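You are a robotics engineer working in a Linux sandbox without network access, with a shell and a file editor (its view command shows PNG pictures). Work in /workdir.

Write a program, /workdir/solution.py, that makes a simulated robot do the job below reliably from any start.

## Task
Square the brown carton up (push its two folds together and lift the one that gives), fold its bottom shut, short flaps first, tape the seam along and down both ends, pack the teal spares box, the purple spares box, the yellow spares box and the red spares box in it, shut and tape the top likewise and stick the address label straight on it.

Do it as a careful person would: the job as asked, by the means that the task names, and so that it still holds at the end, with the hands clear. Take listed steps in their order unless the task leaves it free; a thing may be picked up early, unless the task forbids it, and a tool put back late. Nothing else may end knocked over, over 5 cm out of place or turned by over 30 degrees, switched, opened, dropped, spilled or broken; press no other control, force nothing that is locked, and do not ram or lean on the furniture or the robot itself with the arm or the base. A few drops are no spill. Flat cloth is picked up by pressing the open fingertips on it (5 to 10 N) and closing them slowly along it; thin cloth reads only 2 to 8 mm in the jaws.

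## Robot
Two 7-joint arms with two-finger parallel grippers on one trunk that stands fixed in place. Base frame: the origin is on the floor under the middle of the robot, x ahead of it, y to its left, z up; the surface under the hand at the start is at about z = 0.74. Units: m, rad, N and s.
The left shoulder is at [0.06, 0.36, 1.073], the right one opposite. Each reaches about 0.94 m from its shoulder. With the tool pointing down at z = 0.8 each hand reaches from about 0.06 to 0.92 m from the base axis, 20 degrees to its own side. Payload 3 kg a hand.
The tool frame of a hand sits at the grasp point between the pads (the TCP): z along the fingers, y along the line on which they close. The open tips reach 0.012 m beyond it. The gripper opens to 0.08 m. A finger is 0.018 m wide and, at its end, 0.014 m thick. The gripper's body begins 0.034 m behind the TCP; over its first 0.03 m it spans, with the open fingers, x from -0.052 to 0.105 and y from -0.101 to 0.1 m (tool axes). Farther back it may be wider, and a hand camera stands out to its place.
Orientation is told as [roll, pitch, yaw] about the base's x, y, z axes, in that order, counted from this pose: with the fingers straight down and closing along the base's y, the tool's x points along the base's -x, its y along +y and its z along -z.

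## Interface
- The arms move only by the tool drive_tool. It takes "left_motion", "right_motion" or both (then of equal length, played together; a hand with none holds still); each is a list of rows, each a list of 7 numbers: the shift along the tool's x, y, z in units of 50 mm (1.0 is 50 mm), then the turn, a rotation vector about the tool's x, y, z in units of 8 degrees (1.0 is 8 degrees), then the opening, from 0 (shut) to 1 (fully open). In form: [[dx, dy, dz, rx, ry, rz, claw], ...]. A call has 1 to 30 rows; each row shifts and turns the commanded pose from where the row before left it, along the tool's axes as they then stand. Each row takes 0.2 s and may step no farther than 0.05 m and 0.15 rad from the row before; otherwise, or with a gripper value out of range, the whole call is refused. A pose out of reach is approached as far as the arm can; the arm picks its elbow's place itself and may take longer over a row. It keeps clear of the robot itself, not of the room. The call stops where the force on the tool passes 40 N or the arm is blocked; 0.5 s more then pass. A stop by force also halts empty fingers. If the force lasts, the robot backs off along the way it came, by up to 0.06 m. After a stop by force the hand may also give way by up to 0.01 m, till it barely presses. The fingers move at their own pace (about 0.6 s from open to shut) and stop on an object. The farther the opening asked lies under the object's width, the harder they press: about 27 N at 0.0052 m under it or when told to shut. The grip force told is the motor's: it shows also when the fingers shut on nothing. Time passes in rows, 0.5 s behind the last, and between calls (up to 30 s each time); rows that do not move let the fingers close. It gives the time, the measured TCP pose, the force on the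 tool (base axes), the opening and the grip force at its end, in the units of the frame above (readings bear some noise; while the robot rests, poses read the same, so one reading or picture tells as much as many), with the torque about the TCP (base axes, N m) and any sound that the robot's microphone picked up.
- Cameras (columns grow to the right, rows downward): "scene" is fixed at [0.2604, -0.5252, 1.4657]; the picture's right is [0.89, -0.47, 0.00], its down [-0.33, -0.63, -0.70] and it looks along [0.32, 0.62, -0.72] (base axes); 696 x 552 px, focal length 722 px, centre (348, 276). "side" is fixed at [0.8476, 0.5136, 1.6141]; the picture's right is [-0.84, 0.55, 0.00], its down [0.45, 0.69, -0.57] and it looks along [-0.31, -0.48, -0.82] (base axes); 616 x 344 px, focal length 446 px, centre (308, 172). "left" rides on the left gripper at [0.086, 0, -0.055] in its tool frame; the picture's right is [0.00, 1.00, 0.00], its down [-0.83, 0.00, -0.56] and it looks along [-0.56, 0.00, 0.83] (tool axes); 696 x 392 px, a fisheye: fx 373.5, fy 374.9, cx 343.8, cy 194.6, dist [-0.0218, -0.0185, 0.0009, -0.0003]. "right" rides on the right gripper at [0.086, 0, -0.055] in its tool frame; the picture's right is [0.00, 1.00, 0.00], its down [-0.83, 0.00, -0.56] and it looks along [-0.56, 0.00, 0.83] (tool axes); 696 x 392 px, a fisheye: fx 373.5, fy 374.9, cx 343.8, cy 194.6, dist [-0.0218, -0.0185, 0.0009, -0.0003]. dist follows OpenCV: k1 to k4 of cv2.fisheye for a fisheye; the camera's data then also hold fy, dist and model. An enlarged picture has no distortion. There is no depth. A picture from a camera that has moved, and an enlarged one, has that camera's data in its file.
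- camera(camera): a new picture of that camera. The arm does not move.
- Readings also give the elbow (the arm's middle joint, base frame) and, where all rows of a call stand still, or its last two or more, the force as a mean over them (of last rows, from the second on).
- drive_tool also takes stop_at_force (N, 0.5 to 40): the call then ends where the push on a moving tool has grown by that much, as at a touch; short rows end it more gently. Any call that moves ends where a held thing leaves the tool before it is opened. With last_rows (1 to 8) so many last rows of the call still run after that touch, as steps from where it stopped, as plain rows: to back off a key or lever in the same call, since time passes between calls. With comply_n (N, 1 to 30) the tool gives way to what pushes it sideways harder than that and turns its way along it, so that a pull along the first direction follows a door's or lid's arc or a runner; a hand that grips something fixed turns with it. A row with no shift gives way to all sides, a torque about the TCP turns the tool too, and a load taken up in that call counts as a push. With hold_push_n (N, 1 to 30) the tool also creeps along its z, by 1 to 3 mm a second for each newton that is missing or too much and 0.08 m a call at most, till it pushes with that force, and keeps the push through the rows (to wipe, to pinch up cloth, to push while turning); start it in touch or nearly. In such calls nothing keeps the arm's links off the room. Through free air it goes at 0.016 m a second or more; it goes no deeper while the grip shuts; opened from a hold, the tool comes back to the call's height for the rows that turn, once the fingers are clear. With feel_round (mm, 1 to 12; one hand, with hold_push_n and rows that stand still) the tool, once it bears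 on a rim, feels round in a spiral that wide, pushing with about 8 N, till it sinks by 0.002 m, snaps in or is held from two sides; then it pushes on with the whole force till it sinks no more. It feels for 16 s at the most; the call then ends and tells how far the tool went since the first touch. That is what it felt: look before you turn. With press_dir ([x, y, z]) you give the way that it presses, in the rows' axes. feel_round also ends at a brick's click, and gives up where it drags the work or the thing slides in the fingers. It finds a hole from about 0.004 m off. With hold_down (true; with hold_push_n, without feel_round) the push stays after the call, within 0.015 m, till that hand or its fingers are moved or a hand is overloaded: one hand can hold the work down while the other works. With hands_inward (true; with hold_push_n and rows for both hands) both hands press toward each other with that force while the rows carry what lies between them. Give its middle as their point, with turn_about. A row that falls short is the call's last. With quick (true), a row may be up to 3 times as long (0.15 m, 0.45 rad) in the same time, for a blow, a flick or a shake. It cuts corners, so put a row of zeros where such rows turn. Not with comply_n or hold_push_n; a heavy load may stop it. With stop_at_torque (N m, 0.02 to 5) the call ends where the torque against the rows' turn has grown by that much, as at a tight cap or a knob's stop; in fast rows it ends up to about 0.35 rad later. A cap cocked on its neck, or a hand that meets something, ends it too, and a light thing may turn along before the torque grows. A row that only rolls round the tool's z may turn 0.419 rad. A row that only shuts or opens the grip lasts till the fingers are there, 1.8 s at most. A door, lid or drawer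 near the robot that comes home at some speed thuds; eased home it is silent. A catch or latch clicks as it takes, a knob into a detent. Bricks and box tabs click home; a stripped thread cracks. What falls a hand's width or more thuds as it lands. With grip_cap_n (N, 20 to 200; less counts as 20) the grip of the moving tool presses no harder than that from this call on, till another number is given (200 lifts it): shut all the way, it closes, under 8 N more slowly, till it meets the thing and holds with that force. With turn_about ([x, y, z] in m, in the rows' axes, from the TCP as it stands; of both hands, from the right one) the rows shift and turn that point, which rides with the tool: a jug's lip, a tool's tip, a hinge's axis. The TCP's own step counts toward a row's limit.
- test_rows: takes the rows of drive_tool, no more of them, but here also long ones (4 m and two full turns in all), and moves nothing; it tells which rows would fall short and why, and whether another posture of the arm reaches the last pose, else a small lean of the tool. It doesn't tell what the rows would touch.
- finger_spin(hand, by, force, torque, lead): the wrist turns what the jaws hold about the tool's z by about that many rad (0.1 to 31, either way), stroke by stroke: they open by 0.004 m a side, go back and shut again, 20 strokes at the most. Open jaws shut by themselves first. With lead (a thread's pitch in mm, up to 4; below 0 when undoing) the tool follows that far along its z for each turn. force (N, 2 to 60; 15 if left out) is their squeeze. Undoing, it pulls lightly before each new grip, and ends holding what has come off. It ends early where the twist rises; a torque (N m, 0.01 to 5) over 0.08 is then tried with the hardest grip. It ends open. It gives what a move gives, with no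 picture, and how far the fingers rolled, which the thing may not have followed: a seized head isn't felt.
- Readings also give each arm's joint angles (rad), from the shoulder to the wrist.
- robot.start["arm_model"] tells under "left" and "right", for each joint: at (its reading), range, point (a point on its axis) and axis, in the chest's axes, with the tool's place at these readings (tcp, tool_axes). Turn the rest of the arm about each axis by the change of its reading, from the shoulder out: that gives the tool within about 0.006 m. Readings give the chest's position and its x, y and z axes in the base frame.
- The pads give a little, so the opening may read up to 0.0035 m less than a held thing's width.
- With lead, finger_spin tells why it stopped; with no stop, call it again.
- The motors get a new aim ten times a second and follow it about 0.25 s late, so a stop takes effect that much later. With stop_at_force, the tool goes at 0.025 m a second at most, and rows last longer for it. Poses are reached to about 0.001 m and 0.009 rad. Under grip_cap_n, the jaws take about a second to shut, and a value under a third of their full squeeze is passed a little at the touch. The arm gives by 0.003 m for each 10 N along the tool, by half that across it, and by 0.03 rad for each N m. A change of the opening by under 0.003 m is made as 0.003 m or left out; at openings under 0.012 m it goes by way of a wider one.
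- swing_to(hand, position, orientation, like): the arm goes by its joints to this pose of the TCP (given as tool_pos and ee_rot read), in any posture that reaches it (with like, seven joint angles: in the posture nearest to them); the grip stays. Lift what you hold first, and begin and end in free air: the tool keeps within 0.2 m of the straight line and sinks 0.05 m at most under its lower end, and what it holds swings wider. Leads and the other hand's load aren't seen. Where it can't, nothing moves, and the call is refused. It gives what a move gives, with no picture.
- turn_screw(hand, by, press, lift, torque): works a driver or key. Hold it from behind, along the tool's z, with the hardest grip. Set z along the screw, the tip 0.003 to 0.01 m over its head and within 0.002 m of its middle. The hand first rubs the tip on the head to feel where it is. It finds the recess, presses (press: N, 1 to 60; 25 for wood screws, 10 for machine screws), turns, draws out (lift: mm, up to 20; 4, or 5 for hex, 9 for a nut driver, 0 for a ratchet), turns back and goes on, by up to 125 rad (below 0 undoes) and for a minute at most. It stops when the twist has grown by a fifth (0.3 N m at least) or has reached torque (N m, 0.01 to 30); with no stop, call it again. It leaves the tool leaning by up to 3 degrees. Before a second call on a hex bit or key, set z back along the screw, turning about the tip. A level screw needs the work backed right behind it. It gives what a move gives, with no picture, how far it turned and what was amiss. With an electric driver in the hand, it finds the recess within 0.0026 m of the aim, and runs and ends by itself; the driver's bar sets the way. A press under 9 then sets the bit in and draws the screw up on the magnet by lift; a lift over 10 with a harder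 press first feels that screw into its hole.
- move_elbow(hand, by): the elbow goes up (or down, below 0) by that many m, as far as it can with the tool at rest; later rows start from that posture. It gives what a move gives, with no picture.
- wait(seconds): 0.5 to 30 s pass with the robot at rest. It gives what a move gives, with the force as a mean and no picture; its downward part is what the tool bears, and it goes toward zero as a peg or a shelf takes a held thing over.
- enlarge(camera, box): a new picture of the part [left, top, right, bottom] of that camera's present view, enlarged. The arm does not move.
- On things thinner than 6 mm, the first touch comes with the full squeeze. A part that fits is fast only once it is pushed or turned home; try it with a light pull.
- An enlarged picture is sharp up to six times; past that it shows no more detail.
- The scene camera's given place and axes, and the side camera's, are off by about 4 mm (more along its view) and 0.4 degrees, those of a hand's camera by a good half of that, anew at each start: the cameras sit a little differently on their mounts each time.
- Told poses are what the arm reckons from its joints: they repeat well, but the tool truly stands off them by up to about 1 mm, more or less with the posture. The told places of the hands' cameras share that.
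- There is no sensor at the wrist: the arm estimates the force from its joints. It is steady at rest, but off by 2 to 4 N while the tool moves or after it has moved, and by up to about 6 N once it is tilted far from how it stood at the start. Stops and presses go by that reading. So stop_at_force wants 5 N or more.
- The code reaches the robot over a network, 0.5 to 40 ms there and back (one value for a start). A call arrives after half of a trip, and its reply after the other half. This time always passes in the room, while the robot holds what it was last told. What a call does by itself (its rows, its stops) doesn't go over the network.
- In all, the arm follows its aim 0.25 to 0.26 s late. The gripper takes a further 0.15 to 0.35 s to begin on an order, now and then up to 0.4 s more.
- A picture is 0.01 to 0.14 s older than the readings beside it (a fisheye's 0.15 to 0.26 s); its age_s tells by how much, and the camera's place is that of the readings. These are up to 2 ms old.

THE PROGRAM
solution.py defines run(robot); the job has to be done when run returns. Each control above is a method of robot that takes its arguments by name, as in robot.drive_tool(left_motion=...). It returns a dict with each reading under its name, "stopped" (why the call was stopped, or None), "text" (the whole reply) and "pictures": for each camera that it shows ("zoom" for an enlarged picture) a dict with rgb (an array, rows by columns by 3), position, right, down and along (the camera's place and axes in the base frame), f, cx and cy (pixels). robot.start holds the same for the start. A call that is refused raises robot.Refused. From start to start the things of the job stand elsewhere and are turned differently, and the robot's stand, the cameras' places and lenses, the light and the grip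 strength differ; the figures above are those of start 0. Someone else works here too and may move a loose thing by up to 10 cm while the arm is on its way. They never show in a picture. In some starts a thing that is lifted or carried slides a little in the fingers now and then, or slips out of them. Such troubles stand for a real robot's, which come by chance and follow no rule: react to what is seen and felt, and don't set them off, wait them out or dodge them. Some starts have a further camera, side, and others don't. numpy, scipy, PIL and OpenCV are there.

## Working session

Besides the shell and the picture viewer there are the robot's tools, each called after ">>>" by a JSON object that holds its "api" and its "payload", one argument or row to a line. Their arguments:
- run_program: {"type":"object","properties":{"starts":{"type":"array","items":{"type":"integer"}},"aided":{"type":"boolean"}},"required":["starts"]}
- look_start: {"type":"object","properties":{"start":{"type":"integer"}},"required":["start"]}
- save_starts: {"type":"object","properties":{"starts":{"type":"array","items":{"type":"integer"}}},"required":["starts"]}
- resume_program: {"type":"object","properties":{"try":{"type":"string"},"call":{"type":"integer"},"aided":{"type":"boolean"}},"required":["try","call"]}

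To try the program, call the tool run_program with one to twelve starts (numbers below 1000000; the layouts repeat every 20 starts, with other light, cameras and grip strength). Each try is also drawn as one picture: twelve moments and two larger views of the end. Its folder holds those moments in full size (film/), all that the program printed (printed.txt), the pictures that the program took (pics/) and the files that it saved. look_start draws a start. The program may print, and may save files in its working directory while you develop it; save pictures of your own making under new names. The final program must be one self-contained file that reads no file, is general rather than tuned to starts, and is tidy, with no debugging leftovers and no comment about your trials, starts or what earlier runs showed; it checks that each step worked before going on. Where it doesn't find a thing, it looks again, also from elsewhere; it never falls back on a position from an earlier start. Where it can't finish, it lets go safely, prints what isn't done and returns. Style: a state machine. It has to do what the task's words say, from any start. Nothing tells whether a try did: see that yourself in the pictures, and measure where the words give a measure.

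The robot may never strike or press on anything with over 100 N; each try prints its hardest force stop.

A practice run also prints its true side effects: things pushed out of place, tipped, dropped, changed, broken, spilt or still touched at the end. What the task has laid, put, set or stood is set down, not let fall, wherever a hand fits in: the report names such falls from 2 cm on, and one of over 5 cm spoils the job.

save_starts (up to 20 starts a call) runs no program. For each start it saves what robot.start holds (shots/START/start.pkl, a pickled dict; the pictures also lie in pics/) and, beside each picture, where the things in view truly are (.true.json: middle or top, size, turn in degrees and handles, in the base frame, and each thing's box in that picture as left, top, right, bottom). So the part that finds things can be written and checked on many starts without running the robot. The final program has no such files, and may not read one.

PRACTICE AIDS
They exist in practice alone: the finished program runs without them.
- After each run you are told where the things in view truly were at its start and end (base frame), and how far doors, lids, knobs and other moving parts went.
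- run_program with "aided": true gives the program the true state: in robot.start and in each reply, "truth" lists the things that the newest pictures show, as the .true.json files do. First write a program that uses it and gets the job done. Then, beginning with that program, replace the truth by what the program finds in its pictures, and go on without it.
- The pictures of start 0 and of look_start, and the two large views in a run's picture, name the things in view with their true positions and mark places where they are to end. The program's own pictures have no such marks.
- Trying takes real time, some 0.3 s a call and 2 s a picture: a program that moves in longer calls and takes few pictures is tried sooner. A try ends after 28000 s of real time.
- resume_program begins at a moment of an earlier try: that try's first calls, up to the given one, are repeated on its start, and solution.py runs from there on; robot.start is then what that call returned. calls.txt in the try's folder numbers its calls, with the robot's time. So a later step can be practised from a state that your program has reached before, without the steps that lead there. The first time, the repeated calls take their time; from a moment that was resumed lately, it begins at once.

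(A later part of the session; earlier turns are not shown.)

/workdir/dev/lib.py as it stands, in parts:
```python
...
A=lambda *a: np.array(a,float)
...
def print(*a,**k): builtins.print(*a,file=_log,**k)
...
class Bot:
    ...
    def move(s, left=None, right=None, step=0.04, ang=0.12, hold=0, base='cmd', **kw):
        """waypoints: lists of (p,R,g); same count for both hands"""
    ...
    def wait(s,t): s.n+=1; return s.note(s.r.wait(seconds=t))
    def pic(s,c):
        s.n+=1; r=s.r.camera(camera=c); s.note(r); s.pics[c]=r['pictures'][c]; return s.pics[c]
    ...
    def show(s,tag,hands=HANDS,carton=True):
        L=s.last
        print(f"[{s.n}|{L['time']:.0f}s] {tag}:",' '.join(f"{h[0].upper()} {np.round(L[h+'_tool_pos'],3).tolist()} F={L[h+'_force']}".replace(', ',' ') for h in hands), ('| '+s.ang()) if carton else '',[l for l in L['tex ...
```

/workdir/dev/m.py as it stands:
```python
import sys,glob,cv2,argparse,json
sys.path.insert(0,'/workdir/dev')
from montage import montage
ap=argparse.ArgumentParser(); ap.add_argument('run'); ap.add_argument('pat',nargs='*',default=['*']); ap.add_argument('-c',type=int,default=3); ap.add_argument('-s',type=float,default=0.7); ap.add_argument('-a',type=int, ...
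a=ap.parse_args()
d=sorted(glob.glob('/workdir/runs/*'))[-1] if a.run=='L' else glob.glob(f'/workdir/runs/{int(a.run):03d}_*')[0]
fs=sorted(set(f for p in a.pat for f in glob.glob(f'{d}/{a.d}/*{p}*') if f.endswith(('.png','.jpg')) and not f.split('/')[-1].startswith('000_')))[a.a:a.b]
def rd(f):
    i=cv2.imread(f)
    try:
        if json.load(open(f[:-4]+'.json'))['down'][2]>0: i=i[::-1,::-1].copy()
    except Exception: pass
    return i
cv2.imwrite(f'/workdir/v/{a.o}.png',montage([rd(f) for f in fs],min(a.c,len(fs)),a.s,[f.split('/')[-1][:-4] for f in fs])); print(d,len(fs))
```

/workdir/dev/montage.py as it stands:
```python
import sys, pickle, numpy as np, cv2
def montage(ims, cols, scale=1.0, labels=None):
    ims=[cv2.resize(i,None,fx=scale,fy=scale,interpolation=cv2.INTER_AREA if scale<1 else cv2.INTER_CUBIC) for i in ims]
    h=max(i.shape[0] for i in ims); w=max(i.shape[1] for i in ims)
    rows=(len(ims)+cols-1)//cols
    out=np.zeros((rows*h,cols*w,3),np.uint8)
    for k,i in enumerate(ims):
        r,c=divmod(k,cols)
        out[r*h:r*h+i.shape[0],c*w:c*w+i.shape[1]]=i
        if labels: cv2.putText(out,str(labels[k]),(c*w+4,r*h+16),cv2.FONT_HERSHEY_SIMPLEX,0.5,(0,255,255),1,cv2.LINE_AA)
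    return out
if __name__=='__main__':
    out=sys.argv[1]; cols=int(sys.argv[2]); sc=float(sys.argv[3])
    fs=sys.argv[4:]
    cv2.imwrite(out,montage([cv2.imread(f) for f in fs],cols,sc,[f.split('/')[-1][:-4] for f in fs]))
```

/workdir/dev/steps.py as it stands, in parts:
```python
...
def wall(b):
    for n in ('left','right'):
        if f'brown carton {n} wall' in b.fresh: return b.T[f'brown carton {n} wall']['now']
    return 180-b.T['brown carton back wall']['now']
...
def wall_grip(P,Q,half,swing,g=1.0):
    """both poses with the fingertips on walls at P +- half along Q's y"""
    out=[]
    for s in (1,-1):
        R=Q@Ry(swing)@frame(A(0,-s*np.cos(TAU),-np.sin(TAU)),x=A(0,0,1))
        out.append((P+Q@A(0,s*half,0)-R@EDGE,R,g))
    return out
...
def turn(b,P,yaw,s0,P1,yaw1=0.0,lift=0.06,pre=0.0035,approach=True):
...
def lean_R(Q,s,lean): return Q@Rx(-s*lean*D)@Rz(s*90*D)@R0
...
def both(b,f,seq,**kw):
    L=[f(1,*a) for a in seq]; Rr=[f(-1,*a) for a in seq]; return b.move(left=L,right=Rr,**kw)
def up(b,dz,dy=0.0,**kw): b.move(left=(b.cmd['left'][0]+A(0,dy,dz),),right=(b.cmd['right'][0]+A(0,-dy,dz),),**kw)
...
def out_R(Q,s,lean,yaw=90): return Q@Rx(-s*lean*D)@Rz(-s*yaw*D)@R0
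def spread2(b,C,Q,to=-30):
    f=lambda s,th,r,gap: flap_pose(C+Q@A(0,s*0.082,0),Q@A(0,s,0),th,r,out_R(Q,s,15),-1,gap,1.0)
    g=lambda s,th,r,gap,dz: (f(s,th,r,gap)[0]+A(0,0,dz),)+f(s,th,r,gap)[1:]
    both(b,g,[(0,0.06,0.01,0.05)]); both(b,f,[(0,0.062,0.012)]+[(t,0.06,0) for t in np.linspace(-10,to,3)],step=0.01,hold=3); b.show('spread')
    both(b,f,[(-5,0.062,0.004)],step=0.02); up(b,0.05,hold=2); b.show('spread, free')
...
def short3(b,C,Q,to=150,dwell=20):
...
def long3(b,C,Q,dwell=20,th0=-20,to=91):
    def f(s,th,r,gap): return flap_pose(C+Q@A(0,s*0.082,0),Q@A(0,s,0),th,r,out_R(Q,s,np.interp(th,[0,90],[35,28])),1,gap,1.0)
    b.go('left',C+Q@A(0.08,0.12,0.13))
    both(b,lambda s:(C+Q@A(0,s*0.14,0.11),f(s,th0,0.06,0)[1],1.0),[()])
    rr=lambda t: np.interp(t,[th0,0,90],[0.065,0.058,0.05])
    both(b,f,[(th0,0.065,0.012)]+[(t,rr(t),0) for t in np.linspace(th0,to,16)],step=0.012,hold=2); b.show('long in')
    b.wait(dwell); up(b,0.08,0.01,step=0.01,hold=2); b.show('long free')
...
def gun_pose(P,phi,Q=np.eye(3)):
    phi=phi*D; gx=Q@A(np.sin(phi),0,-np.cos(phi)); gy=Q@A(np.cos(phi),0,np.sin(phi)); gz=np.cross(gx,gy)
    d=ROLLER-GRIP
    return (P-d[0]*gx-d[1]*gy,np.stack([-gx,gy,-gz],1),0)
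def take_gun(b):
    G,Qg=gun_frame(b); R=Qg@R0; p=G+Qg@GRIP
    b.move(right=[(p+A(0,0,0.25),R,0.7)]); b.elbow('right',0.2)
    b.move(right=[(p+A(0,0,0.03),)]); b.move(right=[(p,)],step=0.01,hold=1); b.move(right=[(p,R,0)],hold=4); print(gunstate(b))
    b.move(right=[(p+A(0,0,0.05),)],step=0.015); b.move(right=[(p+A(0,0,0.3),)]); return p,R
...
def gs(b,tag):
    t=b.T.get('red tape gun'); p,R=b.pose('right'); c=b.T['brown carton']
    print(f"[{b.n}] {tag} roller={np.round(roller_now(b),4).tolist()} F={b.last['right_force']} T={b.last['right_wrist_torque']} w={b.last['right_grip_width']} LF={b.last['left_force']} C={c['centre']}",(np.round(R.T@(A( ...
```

```bash
cd /workdir; cat runs/029_start19/log.txt | cut -c1-160 | head -12; grep -n "" runs/029_start19/calls.txt | sed -n 12,22p; cat >> dev/steps.py <<'E'

def standing(b,top):
    t=b.T['brown carton inside']; yaw=(t['yaw']+90)%180-90
    return A(t['top'][0],t['top'][1],top),Rz(yaw*D)
def close_flaps(b,top,spread=True):
    C,Q=standing(b,top)
    both(b,lambda s:(C+Q@A(0,s*0.17,0.15),Q@Rx(-s*15*D)@R0),[()])
    both(b,lambda s:(C+Q@A(0,s*0.12,0.15),out_R(Q,s,15)),[()])
    if spread: spread2(b,C,Q)
    short3(b,C,Q); C,Q=standing(b,top); long3(b,C,Q); up(b,0.05,0.08)
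def tape(b,top):
    C,Q=standing(b,top); r=0.0125; hw=0.1138
    W=lambda x,y,z: C+Q@A(x,y,z)
    R=Q@Ry(-10*D)@R0
    b.move(left=[(W(-0.03,0.02,0.12),R,0.7)])
    b.move(left=[(W(-0.03,0,0.06),),(W(-0.03,0,0.011),)],step=0.01,hold=2); b.show('hold')
    def go(pts,tag,step=0.008): b.move(right=[gun_pose(W(x,0,z),phi,Q) for x,z,phi in pts],step=step,ang=0.06,hold=2); gs(b,tag)
    b.move(right=[gun_pose(W(0.15,-0.2,0.0),0,Q),gun_pose(W(0.15,0,-0.03),-5,Q)])
    go([(hw+r+0.008,-0.055,-5),(hw+r-0.007,-0.055,-5)],'far',0.004)
    arc=lambda a,d: (np.cos(a*D)*(r-d),np.sin(a*D)*(r-d))
    go([(hw+r-0.007,0,-5)]+[(hw+arc(a,d)[0],arc(a,d)[1],-5) for a,d in((30,0.006),(60,0.004),(90,0.003))]+[(0.075,r-0.003,-5)],'over')
    Rl=lean_R(Q,1,48)
    b.move(left=[(W(-0.04,0,0.05),),(W(-0.04,0.12,0.08),),(W(0,0.1,0.05),Rl,1.0)]); b.move(left=[(W(0,0.06,-0.003)-Rl@A(-0.009,0,0.012),)],step=0.01,hold=2); b.show('left on')
    go([(0,r-0.003,10),(-0.06,r-0.003,35),(-hw,r-0.003,52)],'top')
    go([(-hw+arc(a,d)[0],arc(a,d)[1],52) for a,d in((120,0.003),(150,0.004),(180,0.005))]+[(-hw-r+0.005,-0.055,52)],'down')
    return W,Q,go
E
cat > dev/exp.py <<'E'
from steps import *
def main(b):
    b.T['red tape gun']=dict(centre=[0.604,-0.441,0.769],yaw=10.0); G=dict(b.T['red tape gun'])
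    b.show('begin')
    f=A(*b.T['brown carton']['centre']); P=A(f[0],f[1]-0.082,0.854)
    turn(b,P,0.0,-45,A(0.53,-0.08,0.871),27*D,approach=True)
    up(b,0.2,0.03); close_flaps(b,0.9215)
    b.T['red tape gun']=G; take_gun(b)
    W,Q,go=tape(b,0.9235); b.pic('scene')
E
```

```text
24 up [ 1.   5.7 -0.1] [ 1.5 -7.3 -0.7] [ 0.5763 -0.0133  0.8771] [ 0.5759 -0.2095  0.8769] [0.574, -0.029, 0.867] 90.5
20 up [ 0.7  5.8 -0.5] [ 1.7 -8.9  0.1] [ 0.577  -0.0131  0.8761] [ 0.5762 -0.2086  0.8766] [0.575, -0.029, 0.867] 90.0
17 up [1.6 5.9 1.4] [ 2.5 -7.4  0.3] [ 0.5782 -0.0136  0.8754] [ 0.5768 -0.2089  0.876 ] [0.574, -0.029, 0.867] 89.6
[16|102s] near: L p=[0.578, -0.012, 0.86] F=[0.8, -2.5, 3.4] w=0.08 R p=[0.578, -0.211, 0.86] F=[2.1, 0.7, 1.1] w=0.08 | rw=88.9 lw=88.9 bw=91.1 lb=0 rb? fb=0 b
[17|104s] squeezed: L p=[0.579, -0.015, 0.86] F=[0.1, 7.0, 4.4] w=0.08 R p=[0.578, -0.208, 0.86] F=[1.3, -8.3, 1.8] w=0.08 | rw=89.8 lw=89.8 bw=90.2 lb=0 rb? fb
[19|109s] turned: L p=[0.526, 0.016, 0.871] F=[0.7, 7.2, 3.0] w=0.08 R p=[0.525, -0.178, 0.872] F=[1.9, -8.4, 0.0] w=0.08 | rw=89.1 lw=89.1 bw=90.9 lb=0 rb? fb=
[21|111s] down: L p=[0.526, 0.016, 0.867] F=[0.6, 7.7, 6.5] w=0.08 R p=[0.525, -0.177, 0.867] F=[1.0, -9.3, 3.2] w=0.08 | rw=89.4 lw=89.4 bw=90.6 lb=0 rb? fb=0 
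[22|113s] off: L p=[0.524, 0.045, 0.866] F=[-0.2, -3.5, 2.6] w=0.08 R p=[0.524, -0.206, 0.866] F=[2.5, 1.5, 1.2] w=0.08 | rw=89.4 lw=89.4 bw=90.6 lb=0 rb? fb=0 
12:12 76.2 s camera
13:13 77.4 s drive_tool
14:14 79.1 s drive_tool
15:15 81.1 s drive_tool
16:16 83.0 s drive_tool
17:17 84.3 s drive_tool
18:18 85.5 s drive_tool
19:19 87.2 s drive_tool
20:20 89.1 s drive_tool
21:21 91.1 s drive_tool
22:22 92.4 s drive_tool
```

>>> {"api": "resume_program", "payload": {
  "try": "021_start19",
  "call": 12,
  "aided": true
}}

```text
start 19: the program ran to its end; ended at 95 s after 12 calls; force stops 0; side effects: none; picture: runs/041_start19/film.png
truly, at the start (base frame, m): brown carton middle [0.573, -0.035, 0.742], turned -90.0 degrees; teal spares box middle [0.604, 0.352, 0.76], turned 169.0 degrees; brown carton inside top [0.528, -0.035, 0.823], turned -90.0 degrees; purple spares box middle [0.569, 0.201, 0.761], turned 141.0 degrees; yellow spares box middle [0.436, 0.169, 0.756], turned 78.0 degrees; red spares box middle [0.763, 0.076, 0.752], turned 166.0 degrees; address label middle [0.73, 0.215, 0.815], turned -90.0 degrees; brown carton back wall middle [0.573, -0.195, 0.751], turned to 178.0 degrees (shut 90.0, open 0.0); brown carton back top flap middle [0.664, -0.195, 0.751], turned to 0.0 degrees (shut 90.0, open 0.0); brown carton back bottom flap middle [0.482, -0.195, 0.751], turned to 0.0 degrees (shut 90.0, open 0.0); brown carton front top flap middle [0.664, -0.035, 0.742], turned to 0.0 degrees (shut 90.0, open 0.0); brown carton left wall middle [0.573, -0.005, 0.748], turned to 2.0 degrees (shut 90.0, open 0.0); brown carton left top flap middle [0.66, -0.005, 0.748], turned to 0.0 degrees (shut 90.0, open 0.0); red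 tape gun middle [0.604, -0.441, 0.769], turned 10.0 degrees; brown carton front bottom flap middle [0.482, -0.035, 0.742], turned to 0.0 degrees (shut 90.0, open 0.0); brown carton left bottom flap middle [0.486, -0.005, 0.748], turned to 0.0 degrees (shut 90.0, open 0.0)
truly, at the end (base frame, m): brown carton middle [0.451, -0.036, 0.742], turned -63.0 degrees; teal spares box middle [0.604, 0.352, 0.76], turned 169.0 degrees; brown carton inside top [0.412, -0.057, 0.824], turned -63.0 degrees; purple spares box middle [0.569, 0.201, 0.761], turned 141.0 degrees; yellow spares box middle [0.436, 0.169, 0.756], turned 78.0 degrees; red spares box middle [0.763, 0.076, 0.752], turned 166.0 degrees; address label middle [0.73, 0.215, 0.815], turned -90.0 degrees; brown carton back bottom flap middle [0.43, -0.194, 0.838], turned to 0.0 degrees (shut 90.0, open 0.0); brown carton back wall middle [0.511, -0.153, 0.838], turned to 144.9 degrees (shut 90.0, open 0.0); brown carton back top flap middle [0.592, -0.111, 0.837], turned to 1.3 degrees (shut 90.0, open 0.0); brown carton right bottom flap middle [0.454, -0.233, 0.789], turned to 1.2 degrees (shut 90.0, open 0.0); brown carton left top flap middle [0.508, 0.044, 0.792], turned to -0.5 degrees (shut 90.0, open 0.0); brown carton right wall middle [0.532, -0.194, 0.788], turned to 35.1 degrees (shut 90.0, open 0.0); brown carton left wall middle [0.431, 0.004, 0.791], turned to 35.1 degrees (shut 90.0, open 0.0); brown carton front top flap middle [0.533, 0.005, 0.742], turned to 0.6 degrees (shut 90.0, open 0.0); brown carton right top flap middle [0.609, -0.153, 0.788], turned to 0.2 degrees (shut 90.0, open 0.0)
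truly, parts that move: brown carton back wall turns from 90 (shut) to 0 (open) degrees: 178 at the start, 90.3 to 178 on the way, 144.9 at the end; brown carton back top flap turns from 90 (shut) to 0 (open) degrees: 0 at the start, 0 to 1.8 on the way, 1.3 at the end; brown carton back bottom flap turns from 90 (shut) to 0 (open) degrees: 0 at the start, 0 to 0 on the way, 0 at the end; brown carton front top flap turns from 90 (shut) to 0 (open) degrees: 0 at the start, 0 to 4.4 on the way, 0.6 at the end; brown carton left wall turns from 90 (shut) to 0 (open) degrees: 2 at the start, 2 to 89.7 on the way, 35.1 at the end; brown carton left top flap turns from 90 (shut) to 0 (open) degrees: 0 at the start, -3.7 to 0 on the way, -0.5 at the end; brown carton front bottom flap turns from 90 (shut) to 0 (open) degrees: 0 at the start, 0 to 0 on the way, -0 at the end; brown carton left bottom flap turns from 90 (shut) to 0 (open) degrees: 0 at the start, 0 to 0.1 on the way, 0.1 at the end
```

```bash
cd /workdir; dev/L | sed 's/lt[=?].*C=/C=/'; python3 dev/m.py L scene -c 3 -s 0.7 -a 1; tail -1 runs/$(ls runs|tail -1)/calls.txt
```

```text
== /workdir/runs/041_start19
[0|76s] begin: L [0.575 -0.005 0.863] F=[0.9 -3.6 3.0] R [0.575 -0.228 0.863] F=[2.2 0.7 0.3] | rw=88.2 lw=88.2 bw=91.8 lb=0 rb? fb=0 bb=0 C=[0.574, -0.023, 0.853] yaw -90.0 tilt 88 
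[2|79s] near: L [0.578 -0.005 0.85] F=[0.5 -1.2 2.9] R [0.577 -0.205 0.851] F=[1.5 0.8 1.1] | rw=88 lw=88 bw=92 lb? rb=0.3 fb=0 bb=0 C=[0.573, -0.023, 0.853] yaw -90.0 tilt 88 
[3|81s] squeezed: L [0.579 -0.008 0.851] F=[0.5 8.2 4.2] R [0.578 -0.203 0.851] F=[-0.3 -9.9 1.4] | rw=89.7 lw=89.7 bw=90.3 lb? rb=0.3 fb=0 bb=0 C=[0.575, -0.023, 0.853] yaw -91.0 tilt 90 
[5|87s] turned: L [0.486 0.002 0.875] F=[0.1 1.6 4.0] R [0.57 -0.166 0.874] F=[1.5 -2.3 2.8] | rw=5.2 lw=5.2 bw=174.8 lb=0 rb? fb? bb=0 C=[0.47, -0.081, 0.884] yaw -62.0 tilt 35 
[7|88s] down: L [0.485 0.003 0.868] F=[0.1 2.7 4.0] R [0.57 -0.166 0.869] F=[1.9 -2.1 5.4] | rw? lw=2.9 bw=177.1 lb=0 rb? fb=0 bb=0 C=[0.471, -0.082, 0.881] yaw -62.0 tilt 33 
[8|90s] off: L [0.47 0.031 0.868] F=[2.3 -3.7 0.7] R [0.584 -0.195 0.868] F=[0.9 2.5 2.3] | rw? lw=27.4 bw=152.6 lb=0 rb? fb=0 bb=0 C=[0.467, -0.074, 0.847] yaw -62.0 tilt 40 
REACH ['left hand out of reach, approached as far as the arm can: row 12 (row 12: joint 1, 7 at its end (1 is at the shoulder); short by 0.005 m and 0.07 rad)']
HALT
/workdir/runs/041_start19 4
24 95.3 s camera
```

View /workdir/v/m.png

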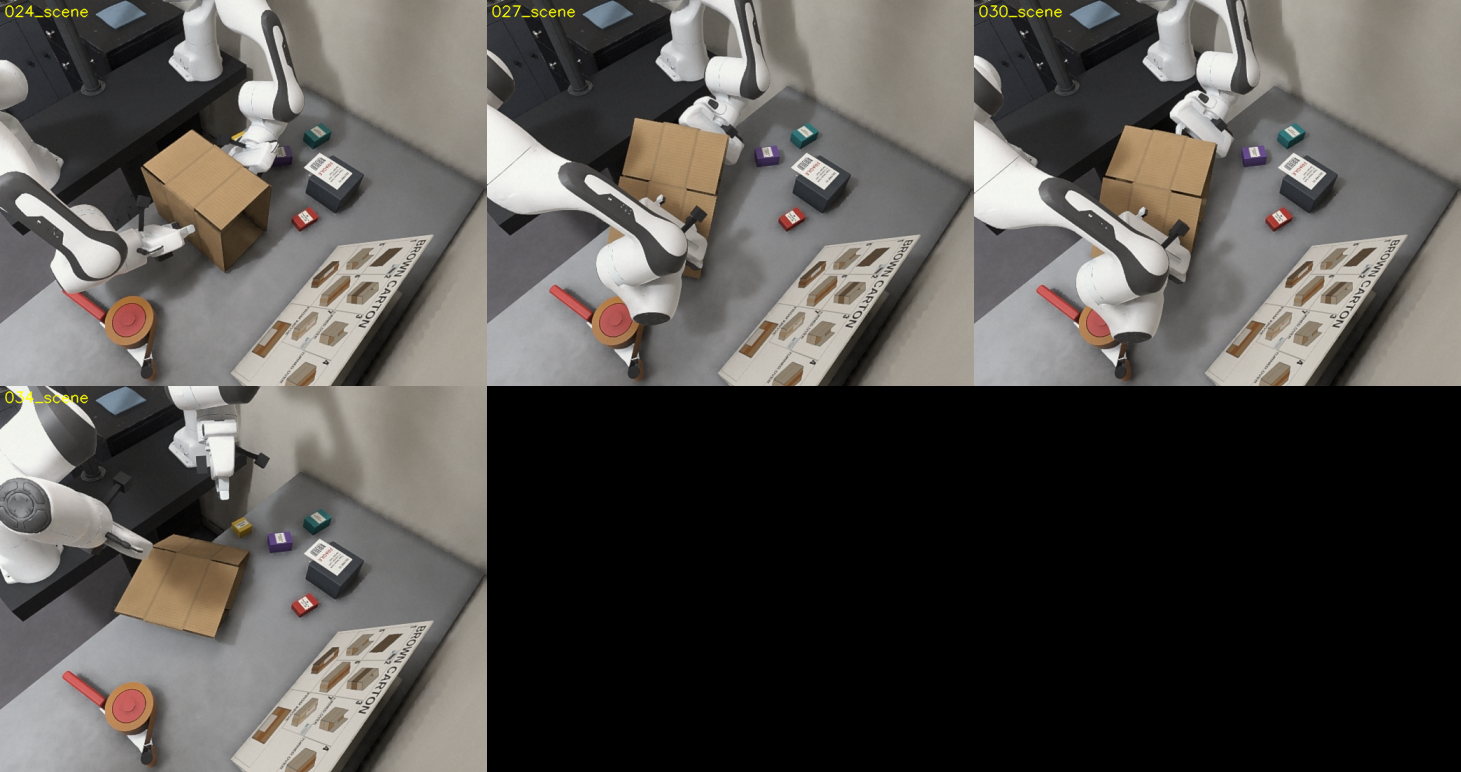

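```bash
cd /workdir; ls runs/041_start19/film; python3 dev/m.py 41 '*' -d film -c 4 -s 0.6 -a 4; cat runs/029_start19/log.txt | cut -c1-170 | head -0; for r in 24 25 26 27 28 29; do echo; dev/L $r | cut -c1-130 | head -14; done
```

```text
00_76s.png
01_76s.png
02_76s.png
03_81s.png
04_87s.png
05_87s.png
06_87s.png
07_90s.png
08_95s.png
09_95s.png
10_95s.png
11_95s.png
/workdir/runs/041_start19 8

== /workdir/runs/024_start19
  off left 0.008 0.00 []
L press [-5.8  4.5 19.5]
flat shut 0.0129 [-3.2  0.2 12.1] [-5.1 -1.2 12.1] [8.  0.  8.9] [0.577, -0.036, 0.742] [0.574, -0.037, 0.742] -92.0
flat open 0.0132 [-2.9 -1.3 11.7] [-6.7  0.9 13.3] [ 8.5 -0.4 10.9] [0.576, -0.037, 0.742] [0.573, -0.038, 0.742] -93.0
pitch10 0.0129 [-3.8 -1.3 12.8] [-6.6 -0.7 15. ] [ 7.8 -0.2  9.5] [0.575, -0.037, 0.742] [0.573, -0.037, 0.742] -93.0
pitch-28 0.013 [-0.5  0.2 11.7] [-5.9 -1.6 13.9] [ 7.9 -0.2 12. ] [0.575, -0.037, 0.742] [0.572, -0.038, 0.742] -95.0
roll15 0.0118 [-1.4 -0.4 10.3] [-5.2 -0.7 11.2] [6.7 0.  9.1] [0.574, -0.038, 0.742] [0.571, -0.038, 0.742] -96.0
STOP stopped in row 6 (right hand): the force on the tool passed its limit at 40 N (the reading
HALT

== /workdir/runs/025_start39
  off left 0.013 0.01 []
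  off right 0.012 0.01 []
arc 20 [ 0.9 10.9 -2.5] [-0.5 -7.8 -0.3] ang 19.9 [0.573, -0.034, 0.747] 3 -90.0
arc 131 [2.9 0.4 0.5] [ 1.2 -1.   0.7] ang 132.7 [0.573, 0.02, 0.84] 65 -90.0
down [-1.3  2.7  2.5] [1.  0.2 0.3] ang 93.3 [0.573, -0.006, 0.851] 80 -90.0
off [1.4 2.8 4. ] [1.1 1.6 1. ] ang 91.5 [0.573, -0.029, 0.854] 91 89.0
unhooked [0.6 0.5 0.4] [0.9 0.9 0.5] ang 87.8 [0.573, -0.021, 0.853] 88 -90.0
ready [ 2.3 -3.2  2.8] [ 1.9 -0.5  0.5] ang 88.5 [0.572, -0.023, 0.853] 89 -90.0
[11|61s] sq: L p=[0.575, -0.005, 0.864] F=[2.3, -3.2, 2.8] w=0.0799 R p=[0.575, -0.228, 0.862] F=[1.9, -0.5, 0.5] w=0.0799 | rw? l
near [ 2.6 -1.   2.9] [1.7 1.5 0. ] [ 0.5747 -0.011   0.8638] [0.572, -0.028, 0.854] 90.4
sq [2.1 6.  2.5] [ 1.3 -8.1 -1.1] [ 0.5758 -0.0136  0.8632] [0.572, -0.03, 0.854] 90.5
up [3.  6.5 1.3] [ 1.5 -6.6 -0.5] [ 0.5759 -0.0138  0.8831] [0.572, -0.03, 0.854] 90.2
up2 [2.  7.5 1. ] [ 0.9 -6.9  0.9] [ 0.5756 -0.0137  0.9028] [0.572, -0.03, 0.854] 90.2

== /workdir/runs/026_start0
  off left 0.012 0.02 []
  off right 0.013 0.01 []
arc 20 [-0.7  9.7  1. ] [ 1.8 -8.3  0.2] ang 19.6 [0.511, 0.057, 0.746] 2 -79.0
arc 131 [0.5 3.1 1.8] [ 0.1 -1.4 -3. ] ang 132.6 [0.501, 0.111, 0.84] 65 -79.0
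down [0.9 3.2 4.6] [ 1.8 -1.2 -4.4] ang 93.1 [0.506, 0.086, 0.851] 80 -79.0
off [1.  0.4 4. ] [ 0.6  0.4 -3.5] ang 91.5 [0.51, 0.063, 0.853] 92 101.0
unhooked [0.8 2.1 1. ] [ 0.7  0.1 -3.3] ang 87.9 [0.509, 0.07, 0.853] 88 -79.0
ready [1.7 1.9 0.5] [ 3.4 -0.5 -4.7] ang 88.7 [0.51, 0.069, 0.853] 89 -79.0
[11|64s] sq: L p=[0.507, 0.086, 0.863] F=[1.7, 1.9, 0.5] w=0.08 R p=[0.55, -0.133, 0.863] F=[3.4, -0.5, -4.7] w=0.08 | rw? lw=88.7
near 1.0 [ 1.2  2.5 -0.4] [ 3.1 -1.6 -4.6] [0.5079 0.0796 0.8633] [0.51, 0.063, 0.854] 90.3
sq 1.0 [-0.6  9.8 -0.5] [ 5.1 -8.3 -4.6] [0.5093 0.077  0.8623] [0.511, 0.061, 0.854] 90.5
up 1.0 [-1.8  9.2 -0.6] [ 4.7 -6.6 -5. ] [0.5092 0.0769 0.8823] [0.511, 0.061, 0.854] 90.2
down 1.0 [-1.9 10.4 -0.3] [ 5.8 -7.1 -3.4] [0.5092 0.077  0.8624] [0.511, 0.061, 0.853] 90.0

== /workdir/runs/027_start19
near [ 1.4 -2.5  1.9] [ 2.2 -0.2  2. ] [ 0.5744 -0.0129  0.864 ] [ 0.5742 -0.21    0.8636] [0.574, -0.029, 0.854] 90.3
inward [0.6 6.6 2.4] [ 1.9 -9.   0.2] [ 0.5756 -0.013   0.8628] [ 0.5747 -0.2096  0.8632] [0.574, -0.029, 0.854] 90.3
time: 80.9
left_tool_pos: [0.5756, -0.013, 0.8628]
left_ee_rot: [-1.124, 0.67, 0.655]
left_force: [0.6, 6.6, 2.4]
left_mean force: [0.7, 6.12, 2.42]
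left_wrist_torque: [0.43, 0.43, -0.06]
left_grip_width: 0.08
left_gripper_force: 0.0
left_joint angles: [0.592, 0.513, -0.098, 2.142, 2.241, 0.913, -0.415]
left_elbow: [0.253, 0.24, 1.3079]
right_tool_pos: [0.5747, -0.2096, 0.8632]

== /workdir/runs/028_start19
0 up 0.5 sq [1.5 7.  4.4] [ 0.6 -9.3  3.7] [ 0.5747 -0.0156  0.8749] [ 0.5727 -0.2073  0.8756] [0.573, -0.029, 0.853] 89.3
0 up 0.5 up [2.6 5.7 0.6] [ 0.6 -8.2  0.8] [ 0.5751 -0.0152  0.8897] [ 0.5724 -0.2066  0.8895] [0.573, -0.029, 0.868] 89.5
15 up 0.5 sq [-1.2  7.1  5.2] [ 1.9 -8.4  0.3] [ 0.5743 -0.0139  0.9457] [ 0.5733 -0.2087  0.9455] [0.575, -0.03, 0.854] 89.6
15 up 0.5 up [1.1 5.5 1.5] [ 1.4 -7.7  0.6] [ 0.5743 -0.0137  0.9597] [ 0.5735 -0.2084  0.9603] [0.575, -0.032, 0.868] 88.7
60 up 0.5 sq [-0.1  7.1  1.4] [ 2.3 -8.1  0.2] [ 0.5738 -0.0142  0.9499] [ 0.5732 -0.2084  0.9507] [0.575, -0.033, 0.854] 87.9
60 up 0.5 up [-1.2  7.5  0.2] [ 1.6 -8.6  0.9] [ 0.5739 -0.0143  0.965 ] [ 0.573  -0.2085  0.9655] [0.575, -0.033, 0.854] 87.8
60 up 0.0 sq [0.2 7.1 0.7] [ 0.5 -6.6  0.5] [ 0.5739 -0.0142  0.9496] [ 0.5733 -0.2082  0.9511] [0.575, -0.032, 0.853] 87.8
60 up 0.0 up [-0.2  7.8 -1.1] [ 1.9 -8.1  0.8] [ 0.5742 -0.0139  0.9653] [ 0.5738 -0.2081  0.9654] [0.575, -0.033, 0.854] 87.8
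45 side 0.0 sq [0.2 6.1 1.4] [ 0.7 -5.7  0.1] [ 0.5736 -0.0106  0.9505] [ 0.5729 -0.2122  0.9505] [0.573, -0.033, 0.853] 87.9
45 side 0.0 up [ 0.3  4.3 -1.4] [ 1.4 -6.7 -0.8] [ 0.574  -0.0104  0.9647] [ 0.5733 -0.212   0.9652] [0.573, -0.033, 0.868] 87.8

== /workdir/runs/029_start19
24 up [ 1.   5.7 -0.1] [ 1.5 -7.3 -0.7] [ 0.5763 -0.0133  0.8771] [ 0.5759 -0.2095  0.8769] [0.574, -0.029, 0.867] 90.5
20 up [ 0.7  5.8 -0.5] [ 1.7 -8.9  0.1] [ 0.577  -0.0131  0.8761] [ 0.5762 -0.2086  0.8766] [0.575, -0.029, 0.867] 90.0
17 up [1.6 5.9 1.4] [ 2.5 -7.4  0.3] [ 0.5782 -0.0136  0.8754] [ 0.5768 -0.2089  0.876 ] [0.574, -0.029, 0.867] 89.6
[16|102s] near: L p=[0.578, -0.012, 0.86] F=[0.8, -2.5, 3.4] w=0.08 R p=[0.578, -0.211, 0.86] F=[2.1, 0.7, 1.1] w=0.08 | rw=88.9 l
[17|104s] squeezed: L p=[0.579, -0.015, 0.86] F=[0.1, 7.0, 4.4] w=0.08 R p=[0.578, -0.208, 0.86] F=[1.3, -8.3, 1.8] w=0.08 | rw=89
[19|109s] turned: L p=[0.526, 0.016, 0.871] F=[0.7, 7.2, 3.0] w=0.08 R p=[0.525, -0.178, 0.872] F=[1.9, -8.4, 0.0] w=0.08 | rw=89.
[21|111s] down: L p=[0.526, 0.016, 0.867] F=[0.6, 7.7, 6.5] w=0.08 R p=[0.525, -0.177, 0.867] F=[1.0, -9.3, 3.2] w=0.08 | rw=89.4 
[22|113s] off: L p=[0.524, 0.045, 0.866] F=[-0.2, -3.5, 2.6] w=0.08 R p=[0.524, -0.206, 0.866] F=[2.5, 1.5, 1.2] w=0.08 | rw=89.4 
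```

View /workdir/v/m.png

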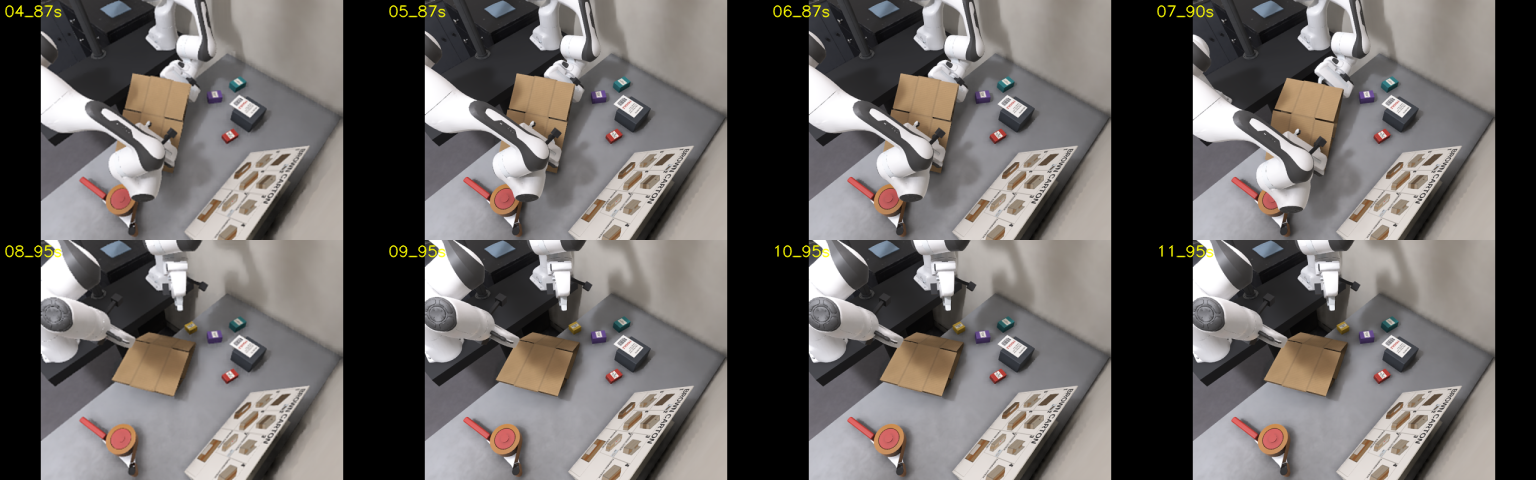

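```bash
cd /workdir; cat > dev/exp.py <<'E'
from steps import *
def main(b):
    f=A(*b.T['brown carton']['centre']); P=A(f[0],f[1]-0.082,0.854); Q=np.eye(3); s0=-45*D; pre=0.0035; P1=A(0.53,-0.08,0.871)
    l,r=wall_grip(P,Q,0.082+0.03,s0); b.move(left=l,right=r)
    l,r=wall_grip(P,Q,0.082+0.004,s0); b.move(left=l,right=r,step=0.01,hold=2)
    l,r=wall_grip(P,Q,0.082-pre,s0); b.move(left=l,right=r,step=0.002,hold=2); b.show('squeezed')
    Pa=A(P[0],P[1],0.931); Pb=A(P1[0],P1[1],0.931)
    for z in (0.87,0.90,0.931):
        l,r=wall_grip(A(P[0],P[1],z),Q,0.082-pre,s0); b.move(left=l,right=r,step=0.015); b.show('lift')
    for u in np.linspace(0,1,16)[1:9]:
        l,r=wall_grip(Pa+(Pb-Pa)*u,Rz(27*D*u),0.082-pre,s0+u*90*D); b.move(left=l,right=r,step=0.015); b.show(f'{u*90:.0f}')
        print('    ',b.last['left_joint angles'],b.last['right_joint angles'])
E
```

```text
(no output)
```

>>> {"api": "resume_program", "payload": {
  "try": "021_start19",
  "call": 12,
  "aided": true
}}

```text
start 19: the program ran to its end; ended at 90 s after 14 calls; force stops 0; side effects: spares is still touched; spares back is still touched; spares back top is still touched; spares front top is still touched; picture: runs/042_start19/film.png
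truly, at the start (base frame, m): brown carton middle [0.573, -0.035, 0.742], turned -90.0 degrees; teal spares box middle [0.604, 0.352, 0.76], turned 169.0 degrees; brown carton inside top [0.528, -0.035, 0.823], turned -90.0 degrees; purple spares box middle [0.569, 0.201, 0.761], turned 141.0 degrees; yellow spares box middle [0.436, 0.169, 0.756], turned 78.0 degrees; red spares box middle [0.763, 0.076, 0.752], turned 166.0 degrees; address label middle [0.73, 0.215, 0.815], turned -90.0 degrees; brown carton back wall middle [0.573, -0.195, 0.751], turned to 178.0 degrees (shut 90.0, open 0.0); brown carton back top flap middle [0.664, -0.195, 0.751], turned to 0.0 degrees (shut 90.0, open 0.0); brown carton back bottom flap middle [0.482, -0.195, 0.751], turned to 0.0 degrees (shut 90.0, open 0.0); brown carton front top flap middle [0.664, -0.035, 0.742], turned to 0.0 degrees (shut 90.0, open 0.0); brown carton left wall middle [0.573, -0.005, 0.748], turned to 2.0 degrees (shut 90.0, open 0.0); brown carton left top flap middle [0.66, -0.005, 0.748], turned to 0.0 degrees (shut 90.0, open 0.0); red tape gun middle [0.604, -0.441, 0.769], turned 10.0 degrees; brown carton front bottom flap middle [0.482, -0.035, 0.742], turned to 0.0 degrees (shut 90.0, open 0.0); brown carton left bottom flap middle [0.486, -0.005, 0.748], turned to 0.0 degrees (shut 90.0, open 0.0)
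truly, at the end (base frame, m): brown carton middle [0.515, -0.044, 0.869], turned -75.0 degrees; teal spares box middle [0.604, 0.352, 0.76], turned 169.0 degrees; purple spares box middle [0.569, 0.201, 0.761], turned 141.0 degrees; yellow spares box middle [0.436, 0.169, 0.756], turned 78.0 degrees; red spares box middle [0.763, 0.076, 0.752], turned 166.0 degrees; address label middle [0.73, 0.215, 0.815], turned -90.0 degrees; brown carton back wall middle [0.558, -0.2, 0.848], turned to 117.2 degrees (shut 90.0, open 0.0); brown carton left wall middle [0.527, -0.087, 0.965], turned to 62.8 degrees (shut 90.0, open 0.0); brown carton front top flap middle [0.603, -0.019, 0.869], turned to 0.0 degrees (shut 90.0, open 0.0); brown carton back top flap middle [0.646, -0.175, 0.848], turned to 0.4 degrees (shut 90.0, open 0.0); brown carton left top flap middle [0.612, -0.064, 0.965], turned to 0.0 degrees (shut 90.0, open 0.0); brown carton front bottom flap middle [0.427, -0.068, 0.869], turned to 0.0 degrees (shut 90.0, open 0.0); brown carton back bottom flap middle [0.47, -0.224, 0.848], turned to 0.0 degrees (shut 90.0, open 0.0); brown carton left bottom flap middle [0.443, -0.111, 0.965], turned to 0.1 degrees (shut 90.0, open 0.0); brown carton right top flap middle [0.631, -0.133, 0.754], turned to 1.2 degrees (shut 90.0, open 0.0); red tape gun middle [0.604, -0.441, 0.769], turned 10.0 degrees
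truly, parts that move: brown carton back wall turns from 90 (shut) to 0 (open) degrees: 178 at the start, 89.5 to 178 on the way, 117.2 at the end; brown carton back top flap turns from 90 (shut) to 0 (open) degrees: 0 at the start, 0 to 0.4 on the way, 0.4 at the end; brown carton back bottom flap turns from 90 (shut) to 0 (open) degrees: 0 at the start, 0 to 0 on the way, 0 at the end; brown carton front top flap turns from 90 (shut) to 0 (open) degrees: 0 at the start, 0 to 0 on the way, 0 at the end; brown carton left wall turns from 90 (shut) to 0 (open) degrees: 2 at the start, 2 to 90.5 on the way, 62.8 at the end; brown carton left top flap turns from 90 (shut) to 0 (open) degrees: 0 at the start, 0 to 0 on the way, 0 at the end; brown carton front bottom flap turns from 90 (shut) to 0 (open) degrees: 0 at the start, 0 to 0 on the way, 0 at the end; brown carton left bottom flap turns from 90 (shut) to 0 (open) degrees: 0 at the start, 0 to 0.1 on the way, 0.1 at the end
```

```bash
cd /workdir; dev/L | sed 's/bw[=?].*C=/C=/'
```

```text
== /workdir/runs/042_start19
[3|81s] squeezed: L [0.578 -0.008 0.851] F=[1.1 7.0 3.4] R [0.577 -0.203 0.851] F=[0.7 -8.4 1.6] | rw=89.5 lw=89.5 C=[0.575, -0.023, 0.853] yaw -90.0 tilt 90 
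[4|82s] lift: L [0.578 -0.008 0.865] F=[1.9 6.8 0.5] R [0.578 -0.203 0.866] F=[1.3 -8.6 -1.0] | rw=90.5 lw=90.5 C=[0.575, -0.023, 0.868] yaw -93.0 tilt 90 
[5|82s] lift: L [0.579 -0.008 0.895] F=[0.3 7.6 0.6] R [0.577 -0.203 0.896] F=[1.3 -8.8 0.4] | rw=89.9 lw=89.9 C=[0.575, -0.023, 0.898] yaw -101.0 tilt 90 
[6|84s] lift: L [0.579 -0.007 0.926] F=[0.2 7.2 0.5] R [0.577 -0.203 0.928] F=[1.9 -8.4 1.0] | rw=90.1 lw=90.1 C=[0.576, -0.023, 0.929] yaw -93.0 tilt 89 
[7|84s] 6: L [0.572 -0.006 0.926] F=[0.7 4.9 1.5] R [0.577 -0.201 0.928] F=[1.4 -7.5 1.0] | rw=90 lw=90 C=[0.57, -0.022, 0.929] yaw -173.0 tilt 89 
     [0.513, 0.396, -0.08, 2.19, 2.053, 1.04, -0.19] [-0.463, 0.367, 0.452, 2.295, 1.485, 1.155, -0.169]
[8|85s] 12: L [0.565 -0.004 0.926] F=[1.9 6.0 1.1] R [0.577 -0.2 0.928] F=[2.9 -9.3 0.4] | rw=89.9 lw=89.9 C=[0.564, -0.02, 0.93] yaw -174.0 tilt 89 
     [0.511, 0.375, -0.07, 2.211, 2.054, 1.014, -0.08] [-0.45, 0.377, 0.442, 2.265, 1.41, 1.168, -0.03]
[9|86s] 18: L [0.56 -0.003 0.926] F=[1.5 6.3 1.7] R [0.576 -0.198 0.927] F=[3.6 -8.1 0.1] | rw=89.3 lw=89.3 C=[0.559, -0.018, 0.93] yaw -172.0 tilt 89 
     [0.508, 0.358, -0.059, 2.229, 2.051, 0.991, 0.026] [-0.438, 0.393, 0.433, 2.238, 1.346, 1.185, 0.099]
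[10|87s] 24: L [0.553 -0.001 0.925] F=[0.5 6.3 2.5] R [0.576 -0.195 0.926] F=[3.8 -9.1 -0.3] | rw=89.8 lw=89.8 C=[0.553, -0.017, 0.929] yaw -171.0 tilt 89 
     [0.504, 0.346, -0.049, 2.248, 2.047, 0.977, 0.131] [-0.424, 0.408, 0.422, 2.204, 1.278, 1.206, 0.232]
[11|87s] 30: L [0.546 -0.004 0.927] F=[1.1 0.2 1.9] R [0.575 -0.19 0.927] F=[1.7 -0.8 1.4] | rw=72.2 lw=72.2 C=[0.547, -0.019, 0.931] yaw -166.0 tilt 87 
     [0.503, 0.326, -0.035, 2.264, 2.058, 0.96, 0.236] [-0.405, 0.424, 0.414, 2.168, 1.213, 1.236, 0.358]
[12|88s] 36: L [0.54 -0.004 0.926] F=[1.2 -0.3 2.1] R [0.574 -0.186 0.927] F=[1.6 -0.7 1.7] | rw=64 lw=64 C=[0.536, -0.037, 0.875] yaw -82.0 tilt 74 
     [0.499, 0.316, -0.024, 2.278, 2.056, 0.953, 0.339] [-0.391, 0.447, 0.405, 2.133, 1.157, 1.271, 0.48]
[13|89s] 42: L [0.533 -0.003 0.926] F=[1.3 -0.3 1.3] R [0.574 -0.185 0.926] F=[1.5 -1.7 1.4] | rw=62.7 lw=62.7 C=[0.528, -0.04, 0.872] yaw -78.0 tilt 72 
     [0.494, 0.302, -0.012, 2.299, 2.058, 0.946, 0.443] [-0.374, 0.469, 0.393, 2.094, 1.098, 1.306, 0.606]
[14|90s] 48: L [0.527 -0.002 0.926] F=[1.8 -0.8 0.8] R [0.574 -0.183 0.927] F=[1.7 0.1 1.7] | rw=62.8 lw=62.8 C=[0.515, -0.044, 0.869] yaw -75.0 tilt 71 
     [0.485, 0.291, -0.002, 2.318, 2.063, 0.953, 0.545] [-0.356, 0.494, 0.38, 2.051, 1.04, 1.347, 0.723]
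```

```bash
cd /workdir; cat > dev/exp.py <<'E'
from steps import *
def main(b):
    f=A(*b.T['brown carton']['centre']); P=A(f[0],f[1]-0.082,0.854); Q=np.eye(3); s0=-45*D; pre=0.0035; P1=A(0.53,-0.08,0.871)
    l,r=wall_grip(P,Q,0.082+0.03,s0); b.move(left=l,right=r)
    l,r=wall_grip(P,Q,0.082+0.004,s0); b.move(left=l,right=r,step=0.01,hold=2)
    l,r=wall_grip(P,Q,0.082-pre,s0); b.move(left=l,right=r,step=0.002,hold=2); b.show('squeezed')
    Pa=A(P[0],P[1],0.931); Pb=A(P1[0],P1[1],0.931)
    def st(tag):
        T=b.T; c=A(*T['brown carton']['centre']); o=''
        for n in ('front top flap','front bottom flap','back wall'):
            k='brown carton '+n
            if k in b.fresh: o+=f' {n}:{np.round((A(*T[k]["centre"])-c)*1000)}'
        print(f"{b.last['time']:.1f}",tag,wall(b),c,o,b.last['left_force'],b.last['left_wrist_torque'],b.last['right_force'],b.last['right_wrist_torque'],b.last['left_grip_width'],b.last['right_grip_width'])
    l,r=wall_grip(Pa,Q,0.082-pre,s0); b.move(left=l,right=r,step=0.015); st('lift')
    for i in range(4): b.wait(3); st('wait')
    for a in (6,12,18,21,24,26,28,30,32,34,38,44,50):
        u=a/90; l,r=wall_grip(Pa+(Pb-Pa)*u,Rz(27*D*u),0.082-pre,s0+u*90*D); b.move(left=l,right=r,step=0.015); st(a)
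        if wall(b)<80: break
E
```

```text
(no output)
```

>>> {"api": "resume_program", "payload": {
  "try": "021_start19",
  "call": 12,
  "aided": true
}}

```text
start 19: the program ran to its end; ended at 101 s after 14 calls; force stops 0; side effects: spares is still touched; spares back is still touched; picture: runs/043_start19/film.png
truly, at the start (base frame, m): brown carton middle [0.573, -0.035, 0.742], turned -90.0 degrees; teal spares box middle [0.604, 0.352, 0.76], turned 169.0 degrees; brown carton inside top [0.528, -0.035, 0.823], turned -90.0 degrees; purple spares box middle [0.569, 0.201, 0.761], turned 141.0 degrees; yellow spares box middle [0.436, 0.169, 0.756], turned 78.0 degrees; red spares box middle [0.763, 0.076, 0.752], turned 166.0 degrees; address label middle [0.73, 0.215, 0.815], turned -90.0 degrees; brown carton back wall middle [0.573, -0.195, 0.751], turned to 178.0 degrees (shut 90.0, open 0.0); brown carton back top flap middle [0.664, -0.195, 0.751], turned to 0.0 degrees (shut 90.0, open 0.0); brown carton back bottom flap middle [0.482, -0.195, 0.751], turned to 0.0 degrees (shut 90.0, open 0.0); brown carton front top flap middle [0.664, -0.035, 0.742], turned to 0.0 degrees (shut 90.0, open 0.0); brown carton left wall middle [0.573, -0.005, 0.748], turned to 2.0 degrees (shut 90.0, open 0.0); brown carton left top flap middle [0.66, -0.005, 0.748], turned to 0.0 degrees (shut 90.0, open 0.0); red tape gun middle [0.604, -0.441, 0.769], turned 10.0 degrees; brown carton front bottom flap middle [0.482, -0.035, 0.742], turned to 0.0 degrees (shut 90.0, open 0.0); brown carton left bottom flap middle [0.486, -0.005, 0.748], turned to 0.0 degrees (shut 90.0, open 0.0)
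truly, at the end (base frame, m): brown carton middle [0.552, -0.019, 0.93], turned -173.0 degrees; teal spares box middle [0.604, 0.352, 0.76], turned 169.0 degrees; brown carton inside top [0.524, -0.106, 0.948], turned -173.0 degrees; purple spares box middle [0.569, 0.201, 0.761], turned 141.0 degrees; yellow spares box middle [0.436, 0.169, 0.756], turned 78.0 degrees; red spares box middle [0.763, 0.076, 0.752], turned 166.0 degrees; address label middle [0.73, 0.215, 0.815], turned -90.0 degrees; brown carton back wall middle [0.56, -0.178, 0.896], turned to 102.7 degrees (shut 90.0, open 0.0); brown carton front top flap middle [0.633, -0.006, 0.889], turned to 0.0 degrees (shut 90.0, open 0.0); brown carton front bottom flap middle [0.471, -0.031, 0.97], turned to 0.0 degrees (shut 90.0, open 0.0); brown carton back bottom flap middle [0.479, -0.191, 0.936], turned to 0.0 degrees (shut 90.0, open 0.0); brown carton back top flap middle [0.641, -0.166, 0.856], turned to 0.0 degrees (shut 90.0, open 0.0); brown carton left wall middle [0.605, -0.093, 1.013], turned to 77.3 degrees (shut 90.0, open 0.0); brown carton left top flap middle [0.683, -0.081, 0.975], turned to 0.0 degrees (shut 90.0, open 0.0); brown carton left bottom flap middle [0.527, -0.105, 1.052], turned to 0.0 degrees (shut 90.0, open 0.0); brown carton right top flap middle [0.585, -0.092, 0.775], turned to 1.2 degrees (shut 90.0, open 0.0)
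truly, parts that move: brown carton back wall turns from 90 (shut) to 0 (open) degrees: 178 at the start, 89.5 to 178 on the way, 102.7 at the end; brown carton back top flap turns from 90 (shut) to 0 (open) degrees: 0 at the start, 0 to 0 on the way, 0 at the end; brown carton back bottom flap turns from 90 (shut) to 0 (open) degrees: 0 at the start, 0 to 0 on the way, 0 at the end; brown carton front top flap turns from 90 (shut) to 0 (open) degrees: 0 at the start, 0 to 0 on the way, 0 at the end; brown carton left wall turns from 90 (shut) to 0 (open) degrees: 2 at the start, 2 to 90.5 on the way, 77.3 at the end; brown carton left top flap turns from 90 (shut) to 0 (open) degrees: 0 at the start, 0 to 0 on the way, 0 at the end; brown carton front bottom flap turns from 90 (shut) to 0 (open) degrees: 0 at the start, 0 to 0 on the way, 0 at the end; brown carton left bottom flap turns from 90 (shut) to 0 (open) degrees: 0 at the start, 0 to 0 on the way, 0 at the end
```

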